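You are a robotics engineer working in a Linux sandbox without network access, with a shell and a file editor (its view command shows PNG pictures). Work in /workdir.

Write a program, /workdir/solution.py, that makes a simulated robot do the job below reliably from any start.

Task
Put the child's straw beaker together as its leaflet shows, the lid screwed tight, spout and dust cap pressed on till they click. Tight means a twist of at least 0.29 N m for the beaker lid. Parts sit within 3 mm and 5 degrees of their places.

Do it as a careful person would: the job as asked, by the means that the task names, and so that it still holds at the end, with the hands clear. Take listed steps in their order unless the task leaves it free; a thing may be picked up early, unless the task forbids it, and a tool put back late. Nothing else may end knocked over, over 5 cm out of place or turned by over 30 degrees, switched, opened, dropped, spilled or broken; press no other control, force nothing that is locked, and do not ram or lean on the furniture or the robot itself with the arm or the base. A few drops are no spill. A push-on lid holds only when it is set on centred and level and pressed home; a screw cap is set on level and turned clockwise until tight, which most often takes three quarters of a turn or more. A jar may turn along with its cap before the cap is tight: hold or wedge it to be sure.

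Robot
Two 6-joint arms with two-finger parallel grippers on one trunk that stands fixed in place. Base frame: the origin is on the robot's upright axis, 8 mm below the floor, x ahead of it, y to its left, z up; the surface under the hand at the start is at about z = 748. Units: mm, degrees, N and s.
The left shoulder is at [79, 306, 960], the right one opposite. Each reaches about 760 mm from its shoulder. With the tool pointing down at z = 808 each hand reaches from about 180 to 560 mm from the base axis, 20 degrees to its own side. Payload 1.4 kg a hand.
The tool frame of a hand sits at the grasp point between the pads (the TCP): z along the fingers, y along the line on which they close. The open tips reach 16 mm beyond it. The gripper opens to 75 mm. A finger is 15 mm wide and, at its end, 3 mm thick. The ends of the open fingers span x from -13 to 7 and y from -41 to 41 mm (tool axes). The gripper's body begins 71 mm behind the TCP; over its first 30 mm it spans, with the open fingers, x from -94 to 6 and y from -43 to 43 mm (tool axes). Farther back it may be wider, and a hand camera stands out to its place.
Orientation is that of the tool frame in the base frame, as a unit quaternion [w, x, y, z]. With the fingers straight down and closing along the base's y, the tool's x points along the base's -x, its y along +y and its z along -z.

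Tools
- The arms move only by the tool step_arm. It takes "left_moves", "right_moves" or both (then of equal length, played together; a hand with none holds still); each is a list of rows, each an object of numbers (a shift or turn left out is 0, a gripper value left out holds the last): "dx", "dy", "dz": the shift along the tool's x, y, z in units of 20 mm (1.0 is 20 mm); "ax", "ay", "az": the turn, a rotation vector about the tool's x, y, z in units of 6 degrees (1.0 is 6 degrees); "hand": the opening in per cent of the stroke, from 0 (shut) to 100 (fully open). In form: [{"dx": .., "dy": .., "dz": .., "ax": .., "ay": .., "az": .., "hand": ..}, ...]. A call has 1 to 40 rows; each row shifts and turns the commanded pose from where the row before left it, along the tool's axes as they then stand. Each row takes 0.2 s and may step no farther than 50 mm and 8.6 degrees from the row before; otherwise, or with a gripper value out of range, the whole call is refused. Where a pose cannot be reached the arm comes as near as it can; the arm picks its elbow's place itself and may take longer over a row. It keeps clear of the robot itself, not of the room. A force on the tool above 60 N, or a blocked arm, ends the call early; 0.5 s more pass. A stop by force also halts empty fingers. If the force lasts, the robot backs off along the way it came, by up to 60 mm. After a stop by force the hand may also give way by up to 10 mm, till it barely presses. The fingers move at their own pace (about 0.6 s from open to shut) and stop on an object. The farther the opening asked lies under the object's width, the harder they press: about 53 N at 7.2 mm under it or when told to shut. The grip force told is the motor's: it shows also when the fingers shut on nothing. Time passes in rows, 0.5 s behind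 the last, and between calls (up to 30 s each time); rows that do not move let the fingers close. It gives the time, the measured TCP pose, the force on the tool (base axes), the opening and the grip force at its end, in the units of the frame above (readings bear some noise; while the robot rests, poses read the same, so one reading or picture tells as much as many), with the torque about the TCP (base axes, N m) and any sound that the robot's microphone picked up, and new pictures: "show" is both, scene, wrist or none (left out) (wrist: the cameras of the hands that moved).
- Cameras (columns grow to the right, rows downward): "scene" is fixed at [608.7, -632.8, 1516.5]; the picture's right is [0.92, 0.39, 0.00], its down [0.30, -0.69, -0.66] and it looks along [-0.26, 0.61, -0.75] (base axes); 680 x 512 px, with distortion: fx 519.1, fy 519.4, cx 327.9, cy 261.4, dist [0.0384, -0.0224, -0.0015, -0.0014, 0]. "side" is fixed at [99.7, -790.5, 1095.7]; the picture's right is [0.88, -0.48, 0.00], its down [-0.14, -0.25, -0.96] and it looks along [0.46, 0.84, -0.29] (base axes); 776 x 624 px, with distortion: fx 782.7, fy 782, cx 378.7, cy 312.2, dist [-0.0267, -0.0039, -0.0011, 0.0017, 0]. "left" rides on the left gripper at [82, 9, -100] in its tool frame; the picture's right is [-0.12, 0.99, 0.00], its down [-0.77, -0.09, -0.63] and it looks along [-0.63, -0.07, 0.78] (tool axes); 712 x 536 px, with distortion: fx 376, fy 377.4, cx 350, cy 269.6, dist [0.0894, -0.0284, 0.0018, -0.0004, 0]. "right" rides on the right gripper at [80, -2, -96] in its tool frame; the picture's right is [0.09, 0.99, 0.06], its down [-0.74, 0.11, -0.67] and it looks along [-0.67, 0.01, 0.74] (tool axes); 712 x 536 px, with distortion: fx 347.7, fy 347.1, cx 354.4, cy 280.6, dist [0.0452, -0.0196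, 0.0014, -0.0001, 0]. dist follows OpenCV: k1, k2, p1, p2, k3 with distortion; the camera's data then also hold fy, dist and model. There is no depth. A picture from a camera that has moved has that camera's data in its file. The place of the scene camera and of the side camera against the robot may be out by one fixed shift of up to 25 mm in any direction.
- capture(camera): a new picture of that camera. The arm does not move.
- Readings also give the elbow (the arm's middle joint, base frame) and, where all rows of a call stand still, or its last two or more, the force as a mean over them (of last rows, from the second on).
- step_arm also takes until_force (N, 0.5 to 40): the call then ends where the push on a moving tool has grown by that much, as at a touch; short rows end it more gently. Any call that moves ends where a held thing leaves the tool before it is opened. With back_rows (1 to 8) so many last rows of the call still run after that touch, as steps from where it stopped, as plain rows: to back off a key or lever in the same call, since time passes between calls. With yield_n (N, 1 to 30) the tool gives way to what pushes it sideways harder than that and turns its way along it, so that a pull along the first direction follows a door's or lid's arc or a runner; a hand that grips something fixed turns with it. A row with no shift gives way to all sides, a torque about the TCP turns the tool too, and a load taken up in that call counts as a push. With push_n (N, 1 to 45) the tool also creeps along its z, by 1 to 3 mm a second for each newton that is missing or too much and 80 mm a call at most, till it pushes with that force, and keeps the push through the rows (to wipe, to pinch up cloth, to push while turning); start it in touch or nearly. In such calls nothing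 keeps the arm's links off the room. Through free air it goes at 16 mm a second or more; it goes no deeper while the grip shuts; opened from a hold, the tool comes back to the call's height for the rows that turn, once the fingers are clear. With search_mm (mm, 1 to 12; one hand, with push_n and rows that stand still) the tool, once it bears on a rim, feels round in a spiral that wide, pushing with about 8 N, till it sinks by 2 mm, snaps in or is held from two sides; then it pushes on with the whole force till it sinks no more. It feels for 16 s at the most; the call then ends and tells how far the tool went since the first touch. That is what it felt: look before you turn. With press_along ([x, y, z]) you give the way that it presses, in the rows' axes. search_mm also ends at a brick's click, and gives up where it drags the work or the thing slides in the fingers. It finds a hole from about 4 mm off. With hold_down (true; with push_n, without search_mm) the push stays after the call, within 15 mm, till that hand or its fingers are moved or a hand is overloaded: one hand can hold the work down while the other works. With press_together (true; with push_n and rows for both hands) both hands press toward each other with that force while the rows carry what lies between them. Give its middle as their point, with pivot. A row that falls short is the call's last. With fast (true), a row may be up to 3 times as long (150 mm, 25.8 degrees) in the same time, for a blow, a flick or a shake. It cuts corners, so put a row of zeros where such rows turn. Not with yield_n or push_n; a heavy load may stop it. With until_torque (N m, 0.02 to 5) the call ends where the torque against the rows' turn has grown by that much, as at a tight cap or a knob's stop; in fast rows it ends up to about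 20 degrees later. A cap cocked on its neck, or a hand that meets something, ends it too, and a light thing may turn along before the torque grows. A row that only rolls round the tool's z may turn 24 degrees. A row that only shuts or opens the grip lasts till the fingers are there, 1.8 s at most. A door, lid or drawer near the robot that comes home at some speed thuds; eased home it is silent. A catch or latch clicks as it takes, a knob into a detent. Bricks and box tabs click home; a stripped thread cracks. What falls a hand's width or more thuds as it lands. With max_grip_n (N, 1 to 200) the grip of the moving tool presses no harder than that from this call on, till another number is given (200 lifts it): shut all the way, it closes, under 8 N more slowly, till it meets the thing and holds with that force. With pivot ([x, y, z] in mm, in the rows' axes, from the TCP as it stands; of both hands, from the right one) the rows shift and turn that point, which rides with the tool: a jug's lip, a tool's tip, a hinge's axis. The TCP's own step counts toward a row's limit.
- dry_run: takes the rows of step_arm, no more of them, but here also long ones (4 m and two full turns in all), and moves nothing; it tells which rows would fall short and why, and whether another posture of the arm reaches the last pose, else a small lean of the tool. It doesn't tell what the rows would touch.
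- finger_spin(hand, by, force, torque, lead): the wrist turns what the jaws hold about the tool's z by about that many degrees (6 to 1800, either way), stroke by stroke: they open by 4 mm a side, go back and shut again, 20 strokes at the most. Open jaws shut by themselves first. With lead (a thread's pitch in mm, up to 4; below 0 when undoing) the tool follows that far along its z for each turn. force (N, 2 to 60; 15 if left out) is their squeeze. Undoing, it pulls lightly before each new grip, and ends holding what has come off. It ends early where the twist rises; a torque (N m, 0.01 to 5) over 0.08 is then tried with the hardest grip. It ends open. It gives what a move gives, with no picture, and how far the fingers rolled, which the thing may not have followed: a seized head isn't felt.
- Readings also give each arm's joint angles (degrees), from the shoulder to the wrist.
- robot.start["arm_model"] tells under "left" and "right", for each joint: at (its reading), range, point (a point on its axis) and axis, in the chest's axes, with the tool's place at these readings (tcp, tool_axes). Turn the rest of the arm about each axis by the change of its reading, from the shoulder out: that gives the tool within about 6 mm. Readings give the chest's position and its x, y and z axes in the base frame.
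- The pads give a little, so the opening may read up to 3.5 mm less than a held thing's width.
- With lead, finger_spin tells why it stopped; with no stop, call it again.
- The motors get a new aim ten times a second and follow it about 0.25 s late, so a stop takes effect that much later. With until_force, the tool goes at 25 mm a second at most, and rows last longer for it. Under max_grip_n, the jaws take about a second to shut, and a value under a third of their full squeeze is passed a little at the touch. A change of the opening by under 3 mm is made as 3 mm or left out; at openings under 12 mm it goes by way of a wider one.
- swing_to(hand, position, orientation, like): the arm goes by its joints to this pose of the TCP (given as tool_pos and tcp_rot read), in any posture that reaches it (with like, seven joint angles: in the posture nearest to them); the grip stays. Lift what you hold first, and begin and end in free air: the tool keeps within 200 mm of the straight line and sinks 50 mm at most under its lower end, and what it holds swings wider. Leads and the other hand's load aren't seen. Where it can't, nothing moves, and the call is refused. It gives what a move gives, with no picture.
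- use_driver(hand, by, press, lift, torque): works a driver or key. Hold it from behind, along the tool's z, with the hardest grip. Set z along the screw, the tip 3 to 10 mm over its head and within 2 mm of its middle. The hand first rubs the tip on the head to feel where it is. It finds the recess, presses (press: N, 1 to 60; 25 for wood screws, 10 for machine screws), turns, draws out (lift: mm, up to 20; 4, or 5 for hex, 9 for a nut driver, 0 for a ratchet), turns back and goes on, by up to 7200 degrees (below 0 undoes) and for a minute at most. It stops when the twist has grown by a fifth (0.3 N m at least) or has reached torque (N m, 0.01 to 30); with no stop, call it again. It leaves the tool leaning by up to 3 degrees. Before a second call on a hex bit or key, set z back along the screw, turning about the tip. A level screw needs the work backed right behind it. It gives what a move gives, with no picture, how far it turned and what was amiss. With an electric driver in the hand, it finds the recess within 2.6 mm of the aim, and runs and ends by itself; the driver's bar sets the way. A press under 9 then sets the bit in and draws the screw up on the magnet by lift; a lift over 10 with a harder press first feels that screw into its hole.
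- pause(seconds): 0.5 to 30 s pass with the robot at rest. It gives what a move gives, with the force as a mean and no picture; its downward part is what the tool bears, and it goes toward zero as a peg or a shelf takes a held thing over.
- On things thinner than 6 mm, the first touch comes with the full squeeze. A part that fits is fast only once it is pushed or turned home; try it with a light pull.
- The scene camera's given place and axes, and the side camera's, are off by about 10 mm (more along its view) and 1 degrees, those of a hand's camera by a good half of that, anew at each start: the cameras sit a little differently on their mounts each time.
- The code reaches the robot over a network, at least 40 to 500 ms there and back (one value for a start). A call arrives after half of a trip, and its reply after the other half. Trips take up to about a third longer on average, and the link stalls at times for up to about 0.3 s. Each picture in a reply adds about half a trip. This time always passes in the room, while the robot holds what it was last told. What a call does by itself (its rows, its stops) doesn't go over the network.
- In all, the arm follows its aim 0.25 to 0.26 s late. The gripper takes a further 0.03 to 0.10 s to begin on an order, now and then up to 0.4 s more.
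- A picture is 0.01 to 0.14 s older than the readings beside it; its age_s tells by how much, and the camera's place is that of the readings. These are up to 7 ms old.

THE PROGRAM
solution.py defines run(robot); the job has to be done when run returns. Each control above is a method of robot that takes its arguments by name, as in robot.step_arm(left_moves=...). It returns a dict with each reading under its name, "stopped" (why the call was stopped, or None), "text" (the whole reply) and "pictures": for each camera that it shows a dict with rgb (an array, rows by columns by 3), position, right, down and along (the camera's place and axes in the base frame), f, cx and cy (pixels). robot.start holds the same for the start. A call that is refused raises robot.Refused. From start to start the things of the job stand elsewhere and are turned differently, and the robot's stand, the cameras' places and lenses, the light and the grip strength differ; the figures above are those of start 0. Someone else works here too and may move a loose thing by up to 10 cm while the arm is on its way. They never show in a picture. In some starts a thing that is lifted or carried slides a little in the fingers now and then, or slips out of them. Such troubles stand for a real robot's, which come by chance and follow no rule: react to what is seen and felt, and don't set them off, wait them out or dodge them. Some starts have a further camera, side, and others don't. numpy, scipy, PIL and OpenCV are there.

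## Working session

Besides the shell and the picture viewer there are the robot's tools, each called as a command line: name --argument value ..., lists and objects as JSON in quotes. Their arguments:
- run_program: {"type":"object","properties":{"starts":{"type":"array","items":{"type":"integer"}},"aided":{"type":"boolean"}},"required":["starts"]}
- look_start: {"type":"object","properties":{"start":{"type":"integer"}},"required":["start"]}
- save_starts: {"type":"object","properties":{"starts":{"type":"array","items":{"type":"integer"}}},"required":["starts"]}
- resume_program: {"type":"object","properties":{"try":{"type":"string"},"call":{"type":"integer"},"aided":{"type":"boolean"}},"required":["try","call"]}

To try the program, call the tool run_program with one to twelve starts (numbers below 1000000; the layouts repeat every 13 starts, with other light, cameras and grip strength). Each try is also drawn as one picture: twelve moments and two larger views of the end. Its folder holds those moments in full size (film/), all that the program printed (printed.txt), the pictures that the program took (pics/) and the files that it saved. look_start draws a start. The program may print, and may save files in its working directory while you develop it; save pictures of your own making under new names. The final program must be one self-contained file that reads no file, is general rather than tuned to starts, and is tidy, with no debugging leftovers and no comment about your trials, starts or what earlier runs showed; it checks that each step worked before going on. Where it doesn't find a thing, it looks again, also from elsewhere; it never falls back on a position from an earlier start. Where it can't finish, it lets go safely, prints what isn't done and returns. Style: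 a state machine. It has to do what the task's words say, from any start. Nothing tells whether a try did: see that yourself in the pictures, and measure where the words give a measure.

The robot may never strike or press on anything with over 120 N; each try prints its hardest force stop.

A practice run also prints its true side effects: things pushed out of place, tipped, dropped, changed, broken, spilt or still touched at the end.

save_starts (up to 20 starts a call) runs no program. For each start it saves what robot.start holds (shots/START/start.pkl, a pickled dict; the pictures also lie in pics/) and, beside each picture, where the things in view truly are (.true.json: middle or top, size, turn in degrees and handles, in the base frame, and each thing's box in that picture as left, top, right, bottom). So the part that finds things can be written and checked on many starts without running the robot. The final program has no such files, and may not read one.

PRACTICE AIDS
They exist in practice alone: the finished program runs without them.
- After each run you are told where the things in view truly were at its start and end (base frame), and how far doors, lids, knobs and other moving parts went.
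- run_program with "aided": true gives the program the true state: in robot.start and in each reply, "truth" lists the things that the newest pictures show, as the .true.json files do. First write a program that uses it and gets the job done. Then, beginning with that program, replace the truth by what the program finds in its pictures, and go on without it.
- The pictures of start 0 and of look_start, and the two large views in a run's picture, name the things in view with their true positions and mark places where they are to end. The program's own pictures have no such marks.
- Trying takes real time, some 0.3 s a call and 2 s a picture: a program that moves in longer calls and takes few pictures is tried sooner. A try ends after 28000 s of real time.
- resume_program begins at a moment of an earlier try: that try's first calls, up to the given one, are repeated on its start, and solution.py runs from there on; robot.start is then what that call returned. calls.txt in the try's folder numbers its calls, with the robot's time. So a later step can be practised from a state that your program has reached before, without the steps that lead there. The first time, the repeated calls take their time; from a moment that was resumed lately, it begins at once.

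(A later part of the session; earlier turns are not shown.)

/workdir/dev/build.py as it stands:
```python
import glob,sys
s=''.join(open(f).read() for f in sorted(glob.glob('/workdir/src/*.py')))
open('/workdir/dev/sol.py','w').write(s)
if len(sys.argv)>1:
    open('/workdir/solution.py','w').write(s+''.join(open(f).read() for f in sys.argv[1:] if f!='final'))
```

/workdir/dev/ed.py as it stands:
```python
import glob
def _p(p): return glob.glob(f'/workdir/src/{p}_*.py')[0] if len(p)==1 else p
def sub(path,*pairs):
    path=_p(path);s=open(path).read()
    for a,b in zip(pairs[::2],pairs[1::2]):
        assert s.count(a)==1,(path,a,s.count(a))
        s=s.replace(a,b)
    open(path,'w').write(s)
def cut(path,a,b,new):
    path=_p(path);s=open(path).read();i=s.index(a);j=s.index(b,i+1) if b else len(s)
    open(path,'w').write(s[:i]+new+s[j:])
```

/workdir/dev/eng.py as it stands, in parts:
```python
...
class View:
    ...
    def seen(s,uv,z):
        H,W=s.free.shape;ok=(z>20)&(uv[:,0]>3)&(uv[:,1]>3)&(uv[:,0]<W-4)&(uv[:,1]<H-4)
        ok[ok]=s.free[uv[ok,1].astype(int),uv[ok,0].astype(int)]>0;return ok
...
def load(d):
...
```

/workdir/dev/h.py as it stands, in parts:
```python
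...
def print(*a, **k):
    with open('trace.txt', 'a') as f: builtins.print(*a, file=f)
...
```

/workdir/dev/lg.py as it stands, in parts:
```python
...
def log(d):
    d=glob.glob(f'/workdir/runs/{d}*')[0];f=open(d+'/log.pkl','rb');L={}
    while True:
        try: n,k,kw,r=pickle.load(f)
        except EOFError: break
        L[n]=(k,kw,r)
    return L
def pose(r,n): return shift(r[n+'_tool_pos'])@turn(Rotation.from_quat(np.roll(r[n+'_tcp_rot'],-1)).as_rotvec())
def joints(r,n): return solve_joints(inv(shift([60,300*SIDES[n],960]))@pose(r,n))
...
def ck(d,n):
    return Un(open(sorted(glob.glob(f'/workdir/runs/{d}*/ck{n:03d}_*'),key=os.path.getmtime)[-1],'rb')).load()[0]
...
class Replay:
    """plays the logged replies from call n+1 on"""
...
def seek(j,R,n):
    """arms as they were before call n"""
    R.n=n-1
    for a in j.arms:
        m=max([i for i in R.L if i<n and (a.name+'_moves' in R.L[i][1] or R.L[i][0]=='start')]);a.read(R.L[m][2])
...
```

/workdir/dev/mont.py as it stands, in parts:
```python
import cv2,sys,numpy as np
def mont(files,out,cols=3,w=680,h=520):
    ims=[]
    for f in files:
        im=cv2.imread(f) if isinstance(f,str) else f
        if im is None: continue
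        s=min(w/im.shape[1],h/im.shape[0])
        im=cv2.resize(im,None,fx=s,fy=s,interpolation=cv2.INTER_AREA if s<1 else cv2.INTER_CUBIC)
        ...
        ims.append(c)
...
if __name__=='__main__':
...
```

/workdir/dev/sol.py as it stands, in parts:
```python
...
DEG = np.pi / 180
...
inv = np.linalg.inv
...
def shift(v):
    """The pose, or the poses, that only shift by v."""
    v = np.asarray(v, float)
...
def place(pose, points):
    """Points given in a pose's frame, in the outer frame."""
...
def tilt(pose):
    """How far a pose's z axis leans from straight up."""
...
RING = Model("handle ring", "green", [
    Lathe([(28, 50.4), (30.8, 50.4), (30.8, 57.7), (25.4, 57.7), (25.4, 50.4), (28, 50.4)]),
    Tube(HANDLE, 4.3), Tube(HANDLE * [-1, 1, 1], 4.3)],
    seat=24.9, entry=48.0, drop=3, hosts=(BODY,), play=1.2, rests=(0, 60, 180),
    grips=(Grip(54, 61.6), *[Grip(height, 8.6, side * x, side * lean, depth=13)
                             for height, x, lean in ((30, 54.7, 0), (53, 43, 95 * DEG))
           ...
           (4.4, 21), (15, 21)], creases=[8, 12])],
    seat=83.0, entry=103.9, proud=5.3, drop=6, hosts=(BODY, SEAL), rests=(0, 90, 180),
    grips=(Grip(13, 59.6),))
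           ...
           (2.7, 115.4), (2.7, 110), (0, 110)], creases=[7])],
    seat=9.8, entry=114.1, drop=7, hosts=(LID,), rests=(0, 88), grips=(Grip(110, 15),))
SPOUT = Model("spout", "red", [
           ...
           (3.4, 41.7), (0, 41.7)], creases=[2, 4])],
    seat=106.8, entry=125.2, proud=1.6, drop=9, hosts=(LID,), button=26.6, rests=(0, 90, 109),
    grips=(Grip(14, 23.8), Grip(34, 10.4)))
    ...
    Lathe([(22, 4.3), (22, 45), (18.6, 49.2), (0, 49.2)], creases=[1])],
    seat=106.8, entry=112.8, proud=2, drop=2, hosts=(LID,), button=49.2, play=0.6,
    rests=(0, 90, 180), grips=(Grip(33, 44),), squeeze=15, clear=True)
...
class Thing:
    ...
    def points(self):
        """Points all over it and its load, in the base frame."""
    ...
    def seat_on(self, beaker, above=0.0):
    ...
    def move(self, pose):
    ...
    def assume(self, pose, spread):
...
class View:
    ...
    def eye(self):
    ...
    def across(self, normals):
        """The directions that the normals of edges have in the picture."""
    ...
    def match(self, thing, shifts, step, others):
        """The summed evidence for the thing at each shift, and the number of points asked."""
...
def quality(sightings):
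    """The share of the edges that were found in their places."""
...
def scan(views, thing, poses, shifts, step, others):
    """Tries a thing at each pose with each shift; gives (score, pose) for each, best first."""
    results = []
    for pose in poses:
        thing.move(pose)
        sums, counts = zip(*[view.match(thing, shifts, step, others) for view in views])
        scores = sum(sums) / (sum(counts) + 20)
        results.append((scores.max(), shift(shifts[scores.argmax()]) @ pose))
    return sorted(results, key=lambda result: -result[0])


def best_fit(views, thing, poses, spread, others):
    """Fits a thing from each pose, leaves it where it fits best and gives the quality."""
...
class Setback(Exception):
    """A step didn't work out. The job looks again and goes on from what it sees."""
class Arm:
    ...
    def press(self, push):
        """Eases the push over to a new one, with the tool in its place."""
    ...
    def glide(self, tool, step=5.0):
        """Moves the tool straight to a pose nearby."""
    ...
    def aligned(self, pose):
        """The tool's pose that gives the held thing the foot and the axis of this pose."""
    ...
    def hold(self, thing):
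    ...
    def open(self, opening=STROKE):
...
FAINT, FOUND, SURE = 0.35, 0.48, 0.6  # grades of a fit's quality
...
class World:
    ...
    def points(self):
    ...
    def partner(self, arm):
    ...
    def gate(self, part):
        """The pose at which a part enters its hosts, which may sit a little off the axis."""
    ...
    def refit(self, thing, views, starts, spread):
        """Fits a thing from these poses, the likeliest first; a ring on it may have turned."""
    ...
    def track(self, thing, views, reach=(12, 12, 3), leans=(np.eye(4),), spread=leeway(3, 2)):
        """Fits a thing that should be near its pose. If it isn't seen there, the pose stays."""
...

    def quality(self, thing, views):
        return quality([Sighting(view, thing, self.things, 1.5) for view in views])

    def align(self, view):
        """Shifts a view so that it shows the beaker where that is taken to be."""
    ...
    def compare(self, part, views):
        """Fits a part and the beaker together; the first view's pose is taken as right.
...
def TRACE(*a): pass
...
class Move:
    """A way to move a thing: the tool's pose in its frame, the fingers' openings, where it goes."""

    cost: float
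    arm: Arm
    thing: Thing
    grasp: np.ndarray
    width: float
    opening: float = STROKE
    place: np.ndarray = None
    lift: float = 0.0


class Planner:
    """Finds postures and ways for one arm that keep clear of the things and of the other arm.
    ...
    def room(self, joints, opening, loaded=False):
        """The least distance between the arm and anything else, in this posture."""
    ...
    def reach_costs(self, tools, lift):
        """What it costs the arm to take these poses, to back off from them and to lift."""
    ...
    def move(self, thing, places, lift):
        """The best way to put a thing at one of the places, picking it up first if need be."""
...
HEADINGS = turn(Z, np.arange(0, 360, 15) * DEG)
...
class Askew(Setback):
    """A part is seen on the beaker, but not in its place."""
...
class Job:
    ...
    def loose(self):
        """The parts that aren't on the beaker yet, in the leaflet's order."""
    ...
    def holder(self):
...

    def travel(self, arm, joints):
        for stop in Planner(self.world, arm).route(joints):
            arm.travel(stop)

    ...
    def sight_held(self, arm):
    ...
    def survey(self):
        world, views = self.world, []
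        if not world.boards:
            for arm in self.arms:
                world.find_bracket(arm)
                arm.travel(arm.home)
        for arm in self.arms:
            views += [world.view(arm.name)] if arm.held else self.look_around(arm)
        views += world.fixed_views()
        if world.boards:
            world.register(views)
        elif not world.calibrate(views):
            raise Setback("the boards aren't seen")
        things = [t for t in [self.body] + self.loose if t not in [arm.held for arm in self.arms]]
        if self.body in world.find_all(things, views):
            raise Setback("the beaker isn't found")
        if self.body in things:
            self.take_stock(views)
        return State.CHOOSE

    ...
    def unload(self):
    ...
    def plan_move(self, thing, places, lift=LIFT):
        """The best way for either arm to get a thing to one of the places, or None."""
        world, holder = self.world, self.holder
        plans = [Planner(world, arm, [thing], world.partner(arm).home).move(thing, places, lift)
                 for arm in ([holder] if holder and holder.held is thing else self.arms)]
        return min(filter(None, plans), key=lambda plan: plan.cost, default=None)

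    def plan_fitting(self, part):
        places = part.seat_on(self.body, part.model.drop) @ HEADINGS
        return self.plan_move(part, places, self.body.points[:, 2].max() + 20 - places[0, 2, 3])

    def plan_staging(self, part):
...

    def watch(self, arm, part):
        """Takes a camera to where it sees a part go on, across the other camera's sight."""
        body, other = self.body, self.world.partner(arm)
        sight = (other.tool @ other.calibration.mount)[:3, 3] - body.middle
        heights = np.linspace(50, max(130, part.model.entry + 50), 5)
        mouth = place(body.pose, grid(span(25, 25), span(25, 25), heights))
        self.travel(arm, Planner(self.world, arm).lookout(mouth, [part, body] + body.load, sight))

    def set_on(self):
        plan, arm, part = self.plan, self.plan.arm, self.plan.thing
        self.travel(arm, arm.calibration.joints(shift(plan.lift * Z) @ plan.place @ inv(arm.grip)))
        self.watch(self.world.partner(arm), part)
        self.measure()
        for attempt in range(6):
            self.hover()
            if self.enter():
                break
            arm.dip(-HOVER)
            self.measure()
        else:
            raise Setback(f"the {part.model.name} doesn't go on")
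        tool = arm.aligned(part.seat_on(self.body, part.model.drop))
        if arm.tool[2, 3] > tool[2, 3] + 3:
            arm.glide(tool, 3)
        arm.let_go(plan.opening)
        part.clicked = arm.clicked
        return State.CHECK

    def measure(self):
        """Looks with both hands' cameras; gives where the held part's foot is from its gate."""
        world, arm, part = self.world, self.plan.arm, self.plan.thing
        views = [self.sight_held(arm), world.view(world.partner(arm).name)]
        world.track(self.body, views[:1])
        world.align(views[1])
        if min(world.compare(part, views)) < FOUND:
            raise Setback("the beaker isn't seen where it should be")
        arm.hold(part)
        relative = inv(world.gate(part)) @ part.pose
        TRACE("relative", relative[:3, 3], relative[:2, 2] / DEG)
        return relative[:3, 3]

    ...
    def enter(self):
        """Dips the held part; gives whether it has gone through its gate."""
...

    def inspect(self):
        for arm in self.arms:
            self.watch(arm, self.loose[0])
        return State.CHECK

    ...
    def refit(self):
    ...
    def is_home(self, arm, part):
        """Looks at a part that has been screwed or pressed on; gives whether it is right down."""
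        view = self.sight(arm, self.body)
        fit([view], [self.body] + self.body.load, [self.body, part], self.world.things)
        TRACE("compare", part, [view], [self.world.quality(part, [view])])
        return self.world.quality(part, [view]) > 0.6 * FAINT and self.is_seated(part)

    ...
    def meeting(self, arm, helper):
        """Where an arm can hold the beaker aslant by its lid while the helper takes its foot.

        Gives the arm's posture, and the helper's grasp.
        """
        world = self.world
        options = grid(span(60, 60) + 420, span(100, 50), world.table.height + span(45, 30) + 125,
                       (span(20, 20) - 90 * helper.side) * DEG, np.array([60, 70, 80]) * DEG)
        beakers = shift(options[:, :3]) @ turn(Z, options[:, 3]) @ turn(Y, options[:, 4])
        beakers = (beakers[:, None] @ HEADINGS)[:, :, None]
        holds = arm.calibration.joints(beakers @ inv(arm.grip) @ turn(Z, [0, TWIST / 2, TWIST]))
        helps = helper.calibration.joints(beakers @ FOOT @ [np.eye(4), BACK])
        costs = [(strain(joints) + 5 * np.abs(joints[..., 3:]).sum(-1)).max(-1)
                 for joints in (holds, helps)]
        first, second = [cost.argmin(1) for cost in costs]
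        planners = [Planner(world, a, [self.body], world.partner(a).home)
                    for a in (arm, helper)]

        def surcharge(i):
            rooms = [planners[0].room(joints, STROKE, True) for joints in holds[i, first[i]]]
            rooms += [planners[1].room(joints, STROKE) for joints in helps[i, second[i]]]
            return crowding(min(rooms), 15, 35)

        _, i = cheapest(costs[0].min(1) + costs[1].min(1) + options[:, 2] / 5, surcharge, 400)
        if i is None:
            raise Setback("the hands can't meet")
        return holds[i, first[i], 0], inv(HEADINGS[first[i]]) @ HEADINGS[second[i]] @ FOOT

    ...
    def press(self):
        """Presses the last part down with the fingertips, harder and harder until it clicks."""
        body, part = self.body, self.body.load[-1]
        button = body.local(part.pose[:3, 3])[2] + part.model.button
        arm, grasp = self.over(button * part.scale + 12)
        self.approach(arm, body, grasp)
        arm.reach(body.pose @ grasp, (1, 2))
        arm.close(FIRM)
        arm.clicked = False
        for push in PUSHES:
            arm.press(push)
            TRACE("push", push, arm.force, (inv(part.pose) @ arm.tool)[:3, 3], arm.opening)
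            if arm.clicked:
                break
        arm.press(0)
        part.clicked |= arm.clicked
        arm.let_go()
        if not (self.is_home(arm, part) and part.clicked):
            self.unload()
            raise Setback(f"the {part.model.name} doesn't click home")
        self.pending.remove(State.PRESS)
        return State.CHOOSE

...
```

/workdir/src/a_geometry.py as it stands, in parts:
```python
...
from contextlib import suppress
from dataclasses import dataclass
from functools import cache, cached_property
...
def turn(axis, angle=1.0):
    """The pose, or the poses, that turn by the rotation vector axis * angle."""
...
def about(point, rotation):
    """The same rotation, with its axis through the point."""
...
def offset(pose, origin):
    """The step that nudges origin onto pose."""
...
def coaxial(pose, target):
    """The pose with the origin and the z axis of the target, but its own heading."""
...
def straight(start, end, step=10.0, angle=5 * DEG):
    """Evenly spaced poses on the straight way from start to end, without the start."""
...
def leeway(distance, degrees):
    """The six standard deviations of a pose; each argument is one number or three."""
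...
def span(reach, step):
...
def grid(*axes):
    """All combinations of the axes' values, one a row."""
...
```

View /tmp/m.jpg

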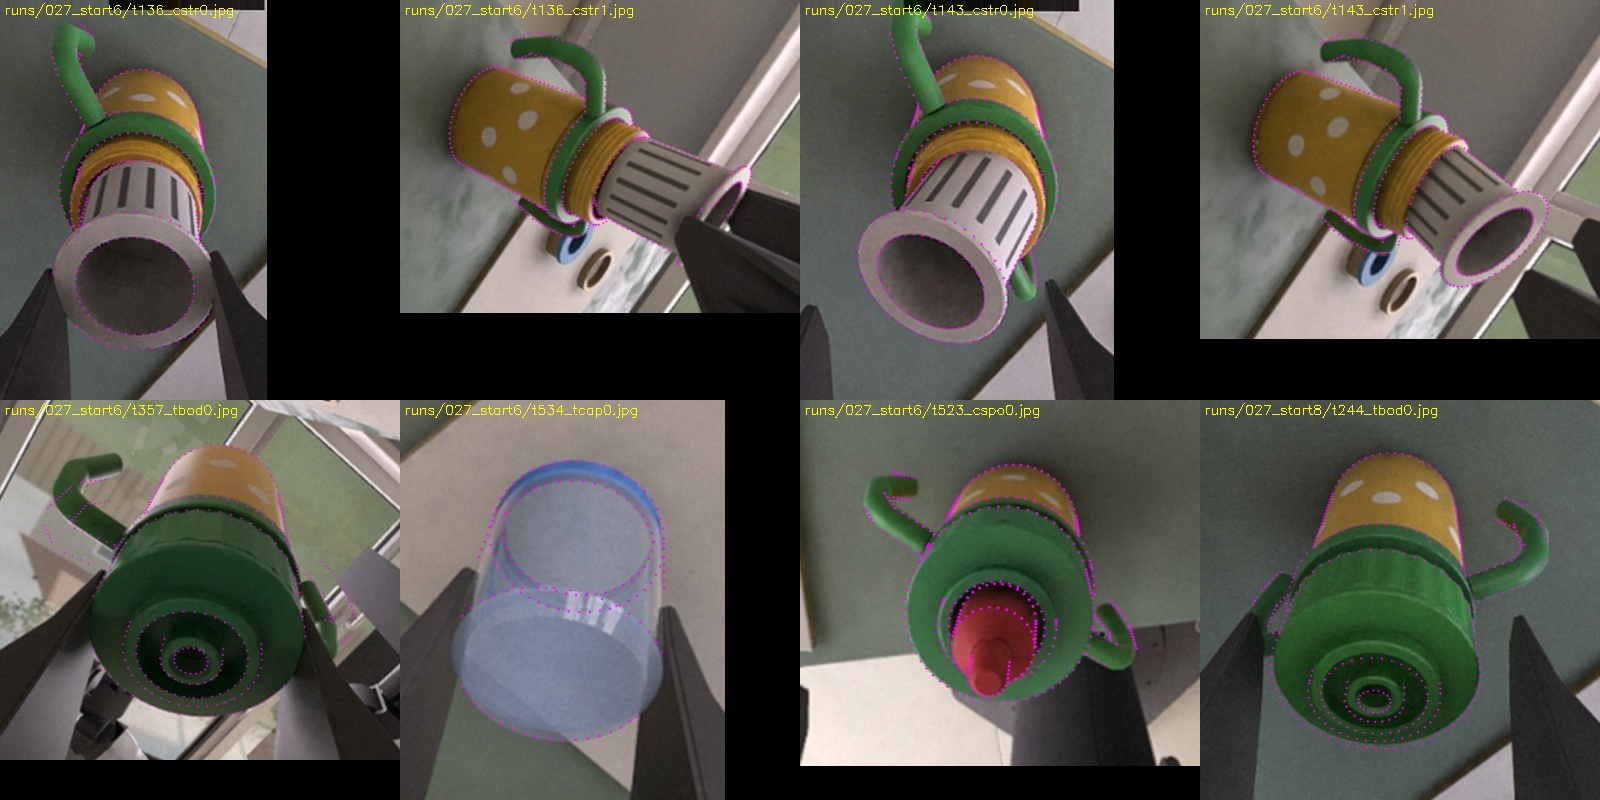

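```bash
cd /workdir && R=runs/027_start8; python3 dev/mont.py /tmp/m.jpg 4 400 400 $R/t395_tstr0.jpg $R/t486_cstr0.jpg $R/t486_cstr1.jpg $R/t495_cstr1.jpg $R/t553_cstr1.jpg $R/t625_cstr1.jpg $R/t628_cstr1.jpg $R/t640_cstr1.jpg; cat > dev/x.py <<'EOF'
from lg import *
d='027_start8'
j=ck(d,385)
p=j.plan; a=p.arm
print('plan',p.cost,p.place[:3,3],tilt(p.place)/DEG,p.lift,(a.calibration.joints(np.stack([p.place@p.grasp,shift(p.lift*Z)@p.place@p.grasp]))/DEG).round())
print(j.body.pose[:3,3], j.plan_fitting(j.loose[0]))
j=ck(d,395)
p=j.plan; a=p.arm
print('plan',p.cost,p.place[:3,3],tilt(p.place)/DEG,p.lift,(a.calibration.joints(np.stack([p.place@p.grasp,shift(p.lift*Z)@p.place@p.grasp]))/DEG).round())
part=a.held
places = part.seat_on(j.body, part.model.drop) @ HEADINGS
lift=j.body.points[:, 2].max() + 20 - places[0, 2, 3]
P=Planner(j.world,a,[part],j.world.partner(a).home)
tools=places@inv(a.grip)
print(lift,P.reach_costs(tools,lift))
print([round(P.room(a.calibration.joints(t),a.opening+14),1) for t in tools])
print(inv(a.grip))
L=log(d)
for n in range(395,404):
    k,kw,r=L[n]
    if k=='step_arm': print(n,list(kw),r['right_tool_pos'],r['right_width'],r['right_ft_force'],r.get('heard'))
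EOF
cd dev && python3 x.py
```

```text
plan 33.80430647621829 [371.03  31.15 767.44] 0.5607747866336203 110.74669547228518 [[ 47.  32.  86.  39.   9. -27.]
 [ 47.  31.  62.  64.   9. -27.]]
[371.15  31.24 751.32] Move(cost=np.float64(33.80430647621829), arm=<sol.Arm object at 0x7f054fc9d1d0>, thing=<sol.Thing object at 0x7f054f86c170>, grasp=array([[ -0.94,   0.  ,   0.34,  -1.8 ],
       [  0.  ,   1.  ,   0.  ,   0.  ],
       [ -0.34,   0.  ,  -0.94, 110.22],
       [  0.  ,   0.  ,   0.  ,   1.  ]]), width=np.float64(13.95882901011774), opening=np.float64(39.95882901011774), place=array([[  0.28,  -0.96,  -0.01, 371.03],
       [  0.96,   0.28,  -0.01,  31.15],
       [  0.01,  -0.01,   1.  , 767.44],
       [  0.  ,   0.  ,   0.  ,   1.  ]]), lift=np.float64(110.74669547228518))
plan 4.721194265555667 [499.94 122.36 751.3 ] 20.00000000000001 25.0 [[39. 61. 42. 52. -3. 71.]
 [39. 62. 35. 58. -3. 71.]]
110.74669547228518 [ 6.29 22.77   inf   inf   inf   inf   inf   inf   inf   inf   inf   inf   inf   inf   inf   inf  7.89  4.5   4.19  3.85  3.5   3.73  4.05  4.36]
[np.float64(1.1), np.float64(1.3), np.float64(1.2), np.float64(1.2), np.float64(1.1), np.float64(1.5), np.float64(1.1), np.float64(1.4), np.float64(1.3), np.float64(1.4), np.float64(1.1), np.float64(1.1), np.float64(1.2), np.float64(1.4), np.float64(1.0), np.float64(1.3), np.float64(1.2), np.float64(1.2), np.float64(1.0), np.float64(1.2), np.float64(1.2), np.float64(1.1), np.float64(1.4), np.float64(1.1)]
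[[ -0.94  -0.     0.34  -4.98]
 [  0.     1.     0.01   0.1 ]
 [ -0.34   0.01  -0.94 108.12]
 [  0.     0.     0.     1.  ]]
396 ['right_moves'] [623.5, -235.7, 969.8] 13.0 [-0.1, 0.8, -0.7] None
397 ['right_moves'] [499.0, 98.7, 890.6] 13.0 [3.7, 2.8, 1.3] None
399 ['right_moves'] [497.8, 101.4, 868.0] 13.0 [-1.6, -1.6, -0.1] None
400 ['right_moves'] [498.4, 100.3, 870.2] 16.0 [-2.9, -2.0, -0.9] thud
401 ['right_moves'] [499.4, 100.9, 869.4] 20.0 [1.4, 0.7, 1.1] None
402 ['right_moves'] [499.1, 100.4, 869.1] 27.0 [-2.2, -1.5, 0.0] None
403 ['right_moves'] [485.2, 90.6, 905.4] 27.0 [-2.4, -3.6, -0.5] None
```

View /tmp/m.jpg

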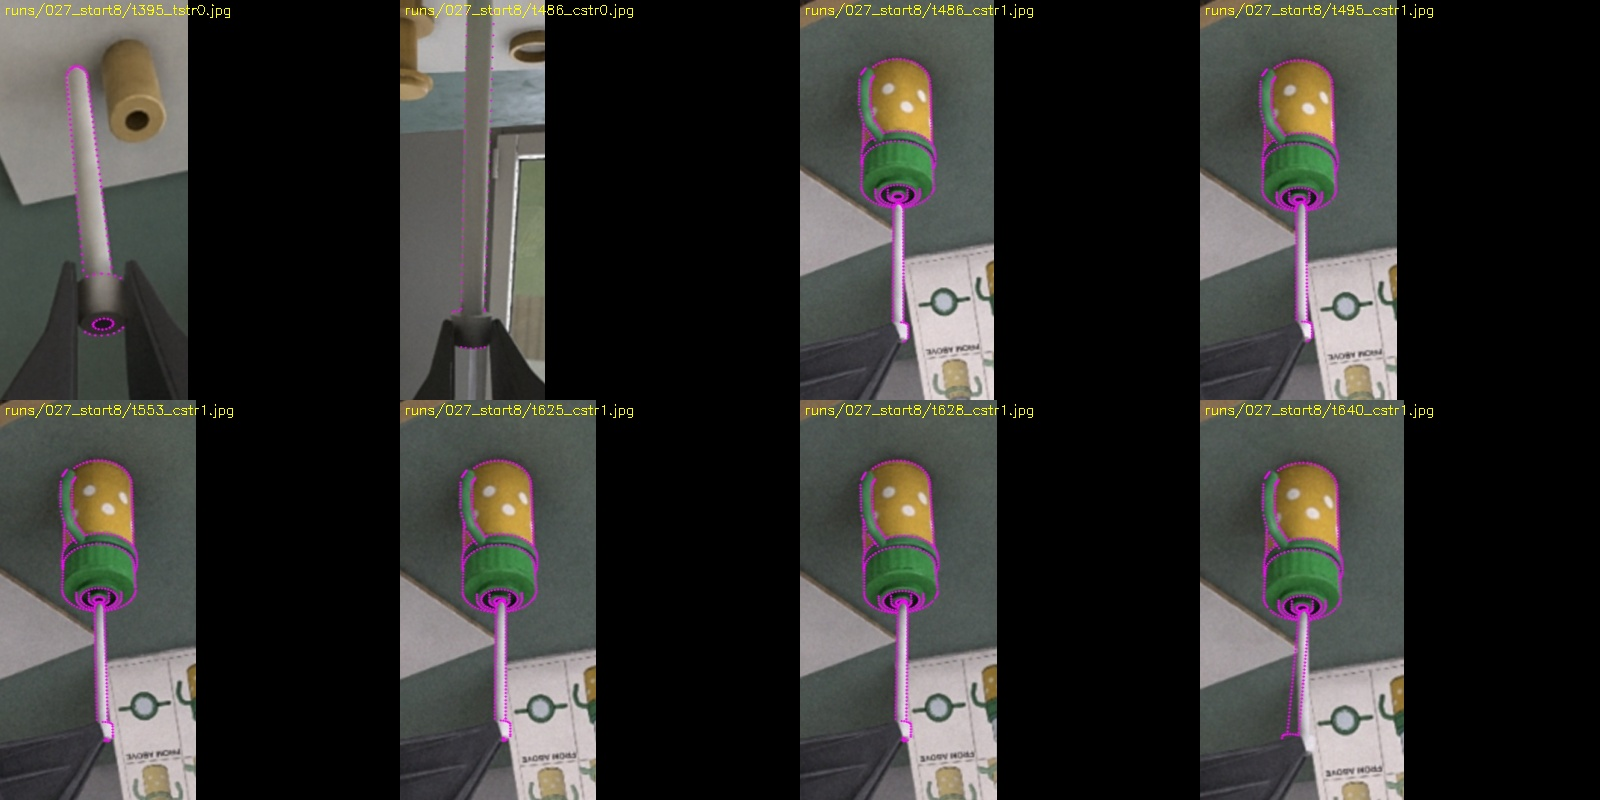

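```bash
cd /workdir && python3 - <<'EOF'
import json,glob
f=sorted(glob.glob('shots/6/pics/*scene.true.json'))
d=json.load(open(f[0]))
T=d if isinstance(d,list) else d.get('things',d)
for t in (T if isinstance(T,list) else T.values()):
    print({k:v for k,v in t.items() if k!='box'})
EOF
grep -n "def straight" -A14 src/a_geometry.py; grep -n "def coaxial" -A10 src/a_geometry.py; grep -n "track(\|track_held(\|sight_held(\|\.sight(" src/*.py | cut -c1-150
```

```text
{'name': 'straw beaker body', 'centre': [497.0, -83.0, 784.0], 'size': [58.0, 58.0, 97.0], 'yaw': -50.0, 'tilt': 0, 'foot_top_z': [736.0, 833.0]}
{'name': 'handle ring', 'centre': [392.0, 235.0, 768.0], 'size': [122.0, 62.0, 58.0], 'yaw': -15.0, 'tilt': 5, 'foot_top_z': [734.0, 802.0]}
{'name': 'fruit strainer', 'centre': [423.0, 300.0, 769.0], 'size': [48.0, 48.0, 51.0], 'yaw': 25.0, 'tilt': 0, 'foot_top_z': [744.0, 794.0]}
{'name': 'sealing ring', 'centre': [412.0, 143.0, 756.0], 'size': [48.0, 48.0, 10.0], 'yaw': 128.0, 'tilt': 0, 'foot_top_z': [751.0, 761.0]}
{'name': 'straw', 'centre': [491.0, -385.0, 801.0], 'size': [15.0, 15.0, 114.0], 'yaw': 165.0, 'tilt': 0, 'foot_top_z': [744.0, 858.0]}
{'name': 'beaker lid', 'centre': [466.0, -285.0, 759.0], 'size': [60.0, 60.0, 31.0], 'yaw': -108.0, 'tilt': 0, 'foot_top_z': [744.0, 775.0]}
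{'name': 'spout', 'centre': [531.0, -350.0, 755.0], 'size': [24.0, 24.0, 42.0], 'yaw': 165.0, 'tilt': 90, 'foot_top_z': [739.0, 772.0]}
{'name': 'dust cap', 'centre': [352.0, -369.0, 768.0], 'size': [44.0, 44.0, 49.0], 'yaw': 134.0, 'tilt': 0, 'foot_top_z': [744.0, 792.0]}
{'name': 'drying board', 'centre': [486.0, 184.0, 769.0], 'size': [258.0, 258.0, 67.0], 'yaw': -106.0, 'tilt': 0, 'foot_top_z': [736.0, 803.0]}
{'name': 'straw board', 'centre': [450.0, -334.0, 759.0], 'size': [258.0, 258.0, 48.0], 'yaw': -95.0, 'tilt': 0, 'foot_top_z': [736.0, 783.0]}
97:def straight(start, end, step=10.0, angle=5 * DEG):
98-    """Evenly spaced poses on the straight way from start to end, without the start."""
99-    change = offset(end, start)
100-    count = int(max(norm(change[:3]) / step, norm(change[3:]) / angle)) + 1
101-    return np.array([nudged(start, change * (i + 1) / count) for i in range(count)])
102-
103-
104-def beads(line, spacing):
105-    """Evenly spread points on a polyline, and the number of the segment that each lies on."""
106-    line = np.asarray(line, float)
107-    steps = np.diff(line, axis=0)
108-    counts = (norm(steps, axis=1) / spacing).astype(int) + 1
109-    segment = np.repeat(np.arange(len(steps)), counts)
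110-    share = np.concatenate([(np.arange(n) + 0.5) / n for n in counts])
111-    return line[segment] + steps[segment] * share[:, None], segment
92:def coaxial(pose, target):
93-    """The pose with the origin and the z axis of the target, but its own heading."""
94-    return shift(target[:3, 3]) @ swing(pose[:3, 2], target[:3, 2]) @ shift(-pose[:3, 3]) @ pose
95-
96-
97-def straight(start, end, step=10.0, angle=5 * DEG):
98-    """Evenly spaced poses on the straight way from start to end, without the start."""
99-    change = offset(end, start)
100-    count = int(max(norm(change[:3]) / step, norm(change[3:]) / angle)) + 1
101-    return np.array([nudged(start, change * (i + 1) / count) for i in range(count)])
102-
src/e_world.py:303:    def track(self, thing, views, reach=(12, 12, 3), leans=(np.eye(4),), spread=leeway(3, 2)):
src/e_world.py:315:    def track_held(self, arm, view):
src/e_world.py:319:            if self.track(arm.held, [view], [reach] * 3, leans, leeway(3, 4)):
src/e_world.py:330:        self.track(self.body, [view], (12, 12, 9))
src/g_job.py:80:        if not self.world.track(thing, [view], reach):
src/g_job.py:84:    def sight_held(self, arm):
src/g_job.py:86:        if not self.world.track_held(arm, view):
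src/g_job.py:95:        self.sight(arm, thing)
src/g_job.py:263:        self.sight_held(arm)
src/g_job.py:270:        if self.world.track_held(arm, self.world.view(arm.name)):
src/g_job.py:275:        self.sight(arm, plan.thing)
src/g_job.py:311:        views = [self.sight_held(arm), world.view(world.partner(arm).name)]
src/g_job.py:312:        world.track(self.body, views[:1])
src/g_job.py:358:        world.track(self.body, views[:1], (12, 12, 6))
src/g_job.py:382:        view = self.sight(arm, self.body)
src/g_job.py:436:        self.sight_held(arm)
src/g_job.py:438:        self.sight(helper, body, (12, 12, 12))
src/g_job.py:456:        self.sight_held(arm)
src/g_job.py:543:            self.world.track_held(self.holder, self.world.view(self.holder.name))
```

```bash
cd /workdir && cat > /tmp/e.py <<'EOF'
import sys; sys.path.insert(0,'/workdir/dev')
from ed import *
sub('b','seat=83.0, entry=103.9, proud=5.3, drop=6','seat=84.0, entry=103.9, proud=4.6, drop=5',
'seat=9.8, entry=114.1, drop=7','seat=10.9, entry=115.1, drop=8',
'seat=106.8, entry=125.2','seat=107.8, entry=126.3',
'seat=106.8, entry=112.8','seat=107.8, entry=113.8')
sub('c','''    """Tries a thing at each pose with each shift; gives (score, pose) for each, best first."""
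    results = []
''','''    """Tries a thing at each pose with each shift; gives (score, pose) for each, best first."""
    results, parts = [], [thing] + [part for part in thing.load if part.model is not RING]
''','''zip(*[view.match(thing, shifts, step, others) for view in views])''','''zip(*[view.match(part, shifts, step, others + parts)
                             for view in views for part in parts])''')
cut('e','    def track(self','    def quality(self','''    def track(self, thing, views, reach=(12, 12, 3), leans=(np.eye(4),), spread=leeway(3, 2)):
        """Fits a thing that should be near its pose, and gives the quality.

        It is taken to have shifted only if that fits clearly better, and stays if it isn't seen.
        """
        before = thing.pose
        poses = [about(thing.middle, lean) @ before for lean in leans]
        shifts = grid(*[span(distance, 1.5) for distance in reach])
        starts = [pose for _, pose in scan(views, thing, poses, shifts, 2.5, self.things)[:2]]
        shifted = self.refit(thing, views, starts, spread), thing.pose
        stayed = best_fit(views, thing, [before], spread, self.things), thing.pose
        merit, pose = shifted if shifted[0] > stayed[0] + 0.06 else stayed
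        thing.assume(pose if merit > FAINT else before, spread)
        TRACE("track", thing, views, merit, before)
        return merit

    def track_held(self, arm, views):
        """Finds how a thing sits in the fingers, between which it may have slid and swivelled."""
        for reach, swivel in ((6, span(18, 3)), (15, span(90, 6))):
            leans = turn(arm.tool[:3, 1], swivel * DEG)
            merit = self.track(arm.held, views, [reach] * 3, leans, leeway(3, 4))
            if merit > FOUND:
                break
        arm.hold(arm.held)
        return merit > FAINT

''')
sub('f','''    lift: float = 0.0
''','''    lift: float = 0.0
    drop: float = 0.0
''')
sub('g','''        if not self.world.track(thing, [view], reach):''','''        if self.world.track(thing, [view], reach) <= FAINT:''',
'''    def sight_held(self, arm):
        view = self.world.view(arm.name)
        if not self.world.track_held(arm, view):
            raise Setback(f"the {arm.held.model.name} isn't seen in the fingers")
        return view
''','''    def sight_held(self, arm, views=None):
        if not self.world.track_held(arm, views or [self.world.view(arm.name)]):
            raise Setback(f"the {arm.held.model.name} isn't seen in the fingers")
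''',
'''        places = part.seat_on(self.body, part.model.drop) @ HEADINGS
        return self.plan_move(part, places, self.body.points[:, 2].max() + 20 - places[0, 2, 3])
''','''        """The best way to set a part on, or None. If it is held low, it is let go higher up."""
        for drop in part.model.drop + np.array([0, 4, 8] if self.is_held(part) else [0]):
            places = part.seat_on(self.body, drop) @ HEADINGS
            lift = self.body.points[:, 2].max() + 20 - places[0, 2, 3]
            if plan := self.plan_move(part, places, lift):
                return replace(plan, drop=drop)
        return None
''',
'''        world, holder = self.world, self.holder
        plans = [Planner(world, arm, [thing], world.partner(arm).home).move(thing, places, lift)
                 for arm in ([holder] if holder and holder.held is thing else self.arms)]''',
'''        world = self.world
        plans = [Planner(world, arm, [thing], world.partner(arm).home).move(thing, places, lift)
                 for arm in ([self.holder] if self.is_held(thing) else self.arms)]''',
'''    def travel(self, arm, joints):''','''    def is_held(self, thing):
        return any(arm.held is thing for arm in self.arms)

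    def travel(self, arm, joints):''',
'''[t for t in [self.body] + self.loose if t not in [arm.held for arm in self.arms]]''','''[thing for thing in [self.body] + self.loose if not self.is_held(thing)]''',
'''self.world.track_held(arm, self.world.view(arm.name)):''','''self.world.track_held(arm, [self.world.view(arm.name)]):''',
'''self.world.track_held(self.holder, self.world.view(self.holder.name))''','''self.world.track_held(self.holder, [self.world.view(self.holder.name)])''',
'''    def watch(self, arm, part):
        """Takes a camera to where it sees a part go on, across the other camera's sight."""
        body, other = self.body, self.world.partner(arm)
        sight = (other.tool @ other.calibration.mount)[:3, 3] - body.middle
''','''    def watch(self, arm, part, across):
        """Takes a camera to where it sees a part go on, across the sight that an arm now has."""
        body = self.body
        sight = (across.tool @ across.calibration.mount)[:3, 3] - body.middle
''',
'''        self.watch(self.world.partner(arm), part)
''','''        self.watch(self.world.partner(arm), part, arm)
''',
'''            if self.enter():
''','''            if self.enter() and (self.sink() or attempt >= 2):
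''',
'''        tool = arm.aligned(part.seat_on(self.body, part.model.drop))
        if arm.tool[2, 3] > tool[2, 3] + 3:
            arm.glide(tool, 3)
''','',
'''        """Looks with both hands' cameras; gives where the held part's foot is from its gate."""
        world, arm, part = self.world, self.plan.arm, self.plan.thing
        views = [self.sight_held(arm), world.view(world.partner(arm).name)]
        world.track(self.body, views[:1])
        world.align(views[1])
        if min(world.compare(part, views)) < FOUND:
''','''        """Looks at the beaker from two sides; gives where the held part's foot is from its gate."""
        world, arm, part = self.world, self.plan.arm, self.plan.thing
        watcher = world.partner(arm)
        views = [world.view(arm.name), world.view(watcher.name)]
        if world.track(self.body, views[:1]) <= FAINT:
            self.watch(watcher, part, watcher)
            views.append(world.view(watcher.name))
        for view in views[1:]:
            world.align(view)
        self.sight_held(arm, views)
        if min(world.compare(part, views)) < FAINT:
''',
'''    def inspect(self):
        for arm in self.arms:
            self.watch(arm, self.loose[0])
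''','''    def sink(self):
        """Lowers the held part, stage by stage, to where it is let go. Gives whether it got there."""
        arm = self.plan.arm
        goal = arm.aligned(arm.held.seat_on(self.body, self.plan.drop))
        for tool in straight(arm.tool, goal, 25) if arm.tool[2, 3] > goal[2, 3] + 3 else ():
            arm.glide(tool, 3)
            TRACE("sink", offset(arm.tool, tool), arm.force)
            if arm.tool[2, 3] > tool[2, 3] + 7:
                arm.press(0)
                return False
        return True

    def inspect(self):
        for arm in self.arms:
            self.watch(arm, self.loose[0], self.world.partner(arm))
''',
'''        """Looks at a part that has been screwed or pressed on; gives whether it is right down."""''',
'''        """Looks at the lid as it is screwed on; gives whether it is right down."""''',
'''        if not (self.is_home(arm, part) and part.clicked):
            self.unload()
            raise Setback(f"the {part.model.name} doesn't click home")
''','''        if not part.clicked:
            self.unload()
            raise Askew(f"the {part.model.name} doesn't click home")
        part.pose = coaxial(part.pose, part.seat_on(body))
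''')
sub('a','import dataclass','import dataclass, replace')
EOF
python3 /tmp/e.py; python3 dev/build.py; sed -n 1,40p src/a_geometry.py; cat > dev/x.py <<'EOF'
from lg import *
import time
def T(kind,*a):
    if kind in('track','compare'): print('  ',kind,a[0].model.name,np.round(a[2],2),(offset(a[0].pose,a[3])/leeway(1,1)).round(1) if kind=='track' else '')
    elif kind=='relative': print('rel',a[0].round(1),a[1].round(1))
sol.TRACE=T
d='027_start9'
j=ck(d,347);R=Replay(j,d,347)
j.watch=lambda *a: print('WATCH')
for n in (353,359,362):
    seek(j,R,n);t=time.process_time()
    try: j.measure()
    except Exception as e: print(repr(e))
    print(time.process_time()-t)
EOF
cd dev && python3 x.py
```

```text
"""Puts a child's straw beaker together with two soft arms.

The hand cameras measure everything by fitting models of the parts to the edges in their
pictures. A state machine (Job, at the end) takes the parts in the leaflet's order: it finds
one, picks it up, turns it over if need be, sets it on, makes it fast and checks the result.

Lengths are in mm and angles in radians. A pose is a 4 x 4 matrix.
"""
import enum
import itertools
from collections import Counter
from contextlib import suppress
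from dataclasses import dataclass, replace
from functools import cache, cached_property
from typing import NamedTuple

import cv2
import numpy as np
from scipy import ndimage
from scipy.spatial import ConvexHull, cKDTree
from scipy.spatial.transform import Rotation

# ------------------------------------------------------------------------------------------------
# Geometry
# ------------------------------------------------------------------------------------------------

DEG = np.pi / 180
X, Y, Z = np.eye(3)
DOWN = np.diag([-1.0, 1.0, -1.0, 1.0])
norm = np.linalg.norm
inv = np.linalg.inv


def unit(v):
    return v / (norm(v, axis=-1, keepdims=True) + 1e-12)


def dot(a, b):
    return (a * b).sum(-1)

   track beaker body 0.51 [-1.4  0.7 -1.8 -0.3  0.4 -0.1]
   track beaker body 0.73 [-0.1 -2.2  2.8  0.1 -0.1 -0.3]
   track spout 0.64 [-0.   0.  -0.1  0.9 -0.3  0. ]
   compare spout [0.65 0.71] 
rel [ 0.1  1.5 24.1] [ 0.6 -1.6]
1.6683434560000001
   track beaker body 0.55 [ 1.2  1.1 -0.  -0.  -0.4 -0.1]
   track beaker body 0.74 [-1.2 -3.5  2.7  0.1  0.3  0. ]
   track spout 0.65 [-0.   0.5  0.2  0.3 -0.  -0. ]
   compare spout [0.67 0.7 ] 
rel [-0.5  1.1  8. ] [ 0.9 -1.5]
1.838420631
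   track beaker body 0.56 [ 1.6 -0.8 -0.4 -0.2 -0.5 -1.4]
   track beaker body 0.74 [-2.4 -3.   3.2  0.2  0.5 -0.4]
   track spout 0.56 [ 0.2 -0.9 -0.1 -1.2 -0.  -0. ]
   compare spout [0.62 0.68] 
rel [ 1.3 -1.6 -5.5] [-1.2  1.2]
1.9072695550000005
```

```bash
cd /workdir && echo '{"setbacks":3}' > dev/cfg.json; python3 dev/build.py dev/h.py
```

```text
(no output)
```

run_program --starts '[11,12]'

```text
start 11: the program ran to its end; ended at 529 s after 248 calls; force stops 0; side effects: straw cup basket is still touched; picture: runs/028_start11/film.png
truly, at the start (base frame, mm): straw beaker body middle [468.0, -88.0, 780.0], turned 2.0 degrees; handle ring middle [555.0, 246.0, 764.0], turned 142.0 degrees; fruit strainer middle [394.0, 143.0, 765.0], turned 78.0 degrees; sealing ring middle [439.0, 81.0, 753.0], turned -150.0 degrees; straw middle [515.0, -437.0, 796.0], turned -108.0 degrees; beaker lid middle [388.0, -464.0, 756.0], turned -158.0 degrees; spout middle [563.0, -388.0, 752.0], turned -127.0 degrees; dust cap middle [326.0, -226.0, 756.0], turned -117.0 degrees; straw board middle [482.0, -353.0, 756.0], turned -99.0 degrees; drying board middle [500.0, 136.0, 765.0], turned -93.0 degrees
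truly, at the end (base frame, mm): straw beaker body middle [308.0, 403.0, 924.0], turned -112.0 degrees; handle ring middle [307.0, 404.0, 930.0], turned -161.0 degrees; fruit strainer middle [300.0, 404.0, 969.0], turned 98.0 degrees; sealing ring middle [439.0, 81.0, 753.0], turned -150.0 degrees; straw middle [515.0, -437.0, 796.0], turned -108.0 degrees; beaker lid middle [388.0, -464.0, 756.0], turned -158.0 degrees; spout middle [563.0, -388.0, 752.0], turned -127.0 degrees; dust cap middle [326.0, -226.0, 756.0], turned -117.0 degrees; straw board middle [482.0, -353.0, 756.0], turned -99.0 degrees; drying board middle [500.0, 136.0, 765.0], turned -93.0 degrees
SETBACK 147 SET_ON (1): the beaker isn't seen where it should be
SETBACK 184 SURVEY (1): the beaker isn't found
SETBACK 216 SURVEY (1): the beaker isn't found
SETBACK 248 SURVEY (1): the beaker isn't found
END 248 cpu=165 ["the fruit strainer isn't fitted"]

start 12: the program ran to its end; ended at 1314 s after 545 calls; force stops 0; side effects: none; picture: runs/028_start12/film.png
truly, at the start (base frame, mm): straw beaker body middle [498.0, -88.0, 782.0], turned 66.0 degrees; handle ring middle [660.0, 177.0, 766.0], turned -5.0 degrees; fruit strainer middle [509.0, 274.0, 767.0], turned -104.0 degrees; sealing ring middle [462.0, 118.0, 755.0], turned -13.0 degrees; straw middle [525.0, -378.0, 797.0], turned -25.0 degrees; beaker lid middle [375.0, -370.0, 757.0], turned -168.0 degrees; spout middle [422.0, -321.0, 754.0], turned -21.0 degrees; dust cap middle [458.0, -485.0, 758.0], turned 0.0 degrees; straw board middle [493.0, -318.0, 758.0], turned -111.0 degrees; drying board middle [529.0, 162.0, 767.0], turned -101.0 degrees
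truly, at the end (base frame, mm): straw beaker body middle [401.0, -82.0, 782.0], turned 127.0 degrees; handle ring middle [402.0, -83.0, 787.0], turned 13.0 degrees; fruit strainer middle [401.0, -82.0, 806.0], turned -85.0 degrees; sealing ring middle [401.0, -82.0, 829.0], turned 47.0 degrees; straw middle [401.0, -82.0, 801.0], turned 27.0 degrees; beaker lid middle [401.0, -82.0, 830.0], turned 112.0 degrees; spout middle [401.0, -82.0, 858.0], turned -114.0 degrees; dust cap middle [401.0, -82.0, 861.0], turned -19.0 degrees; straw board middle [493.0, -318.0, 758.0], turned -111.0 degrees; drying board middle [529.0, 162.0, 767.0], turned -101.0 degrees
SETBACK 193 SET_ON (2): the left arm stopped: stopped in row 4 (left hand): the held thing left the tool; the commanded pose is now the measured one
END 545 cpu=274 []
```

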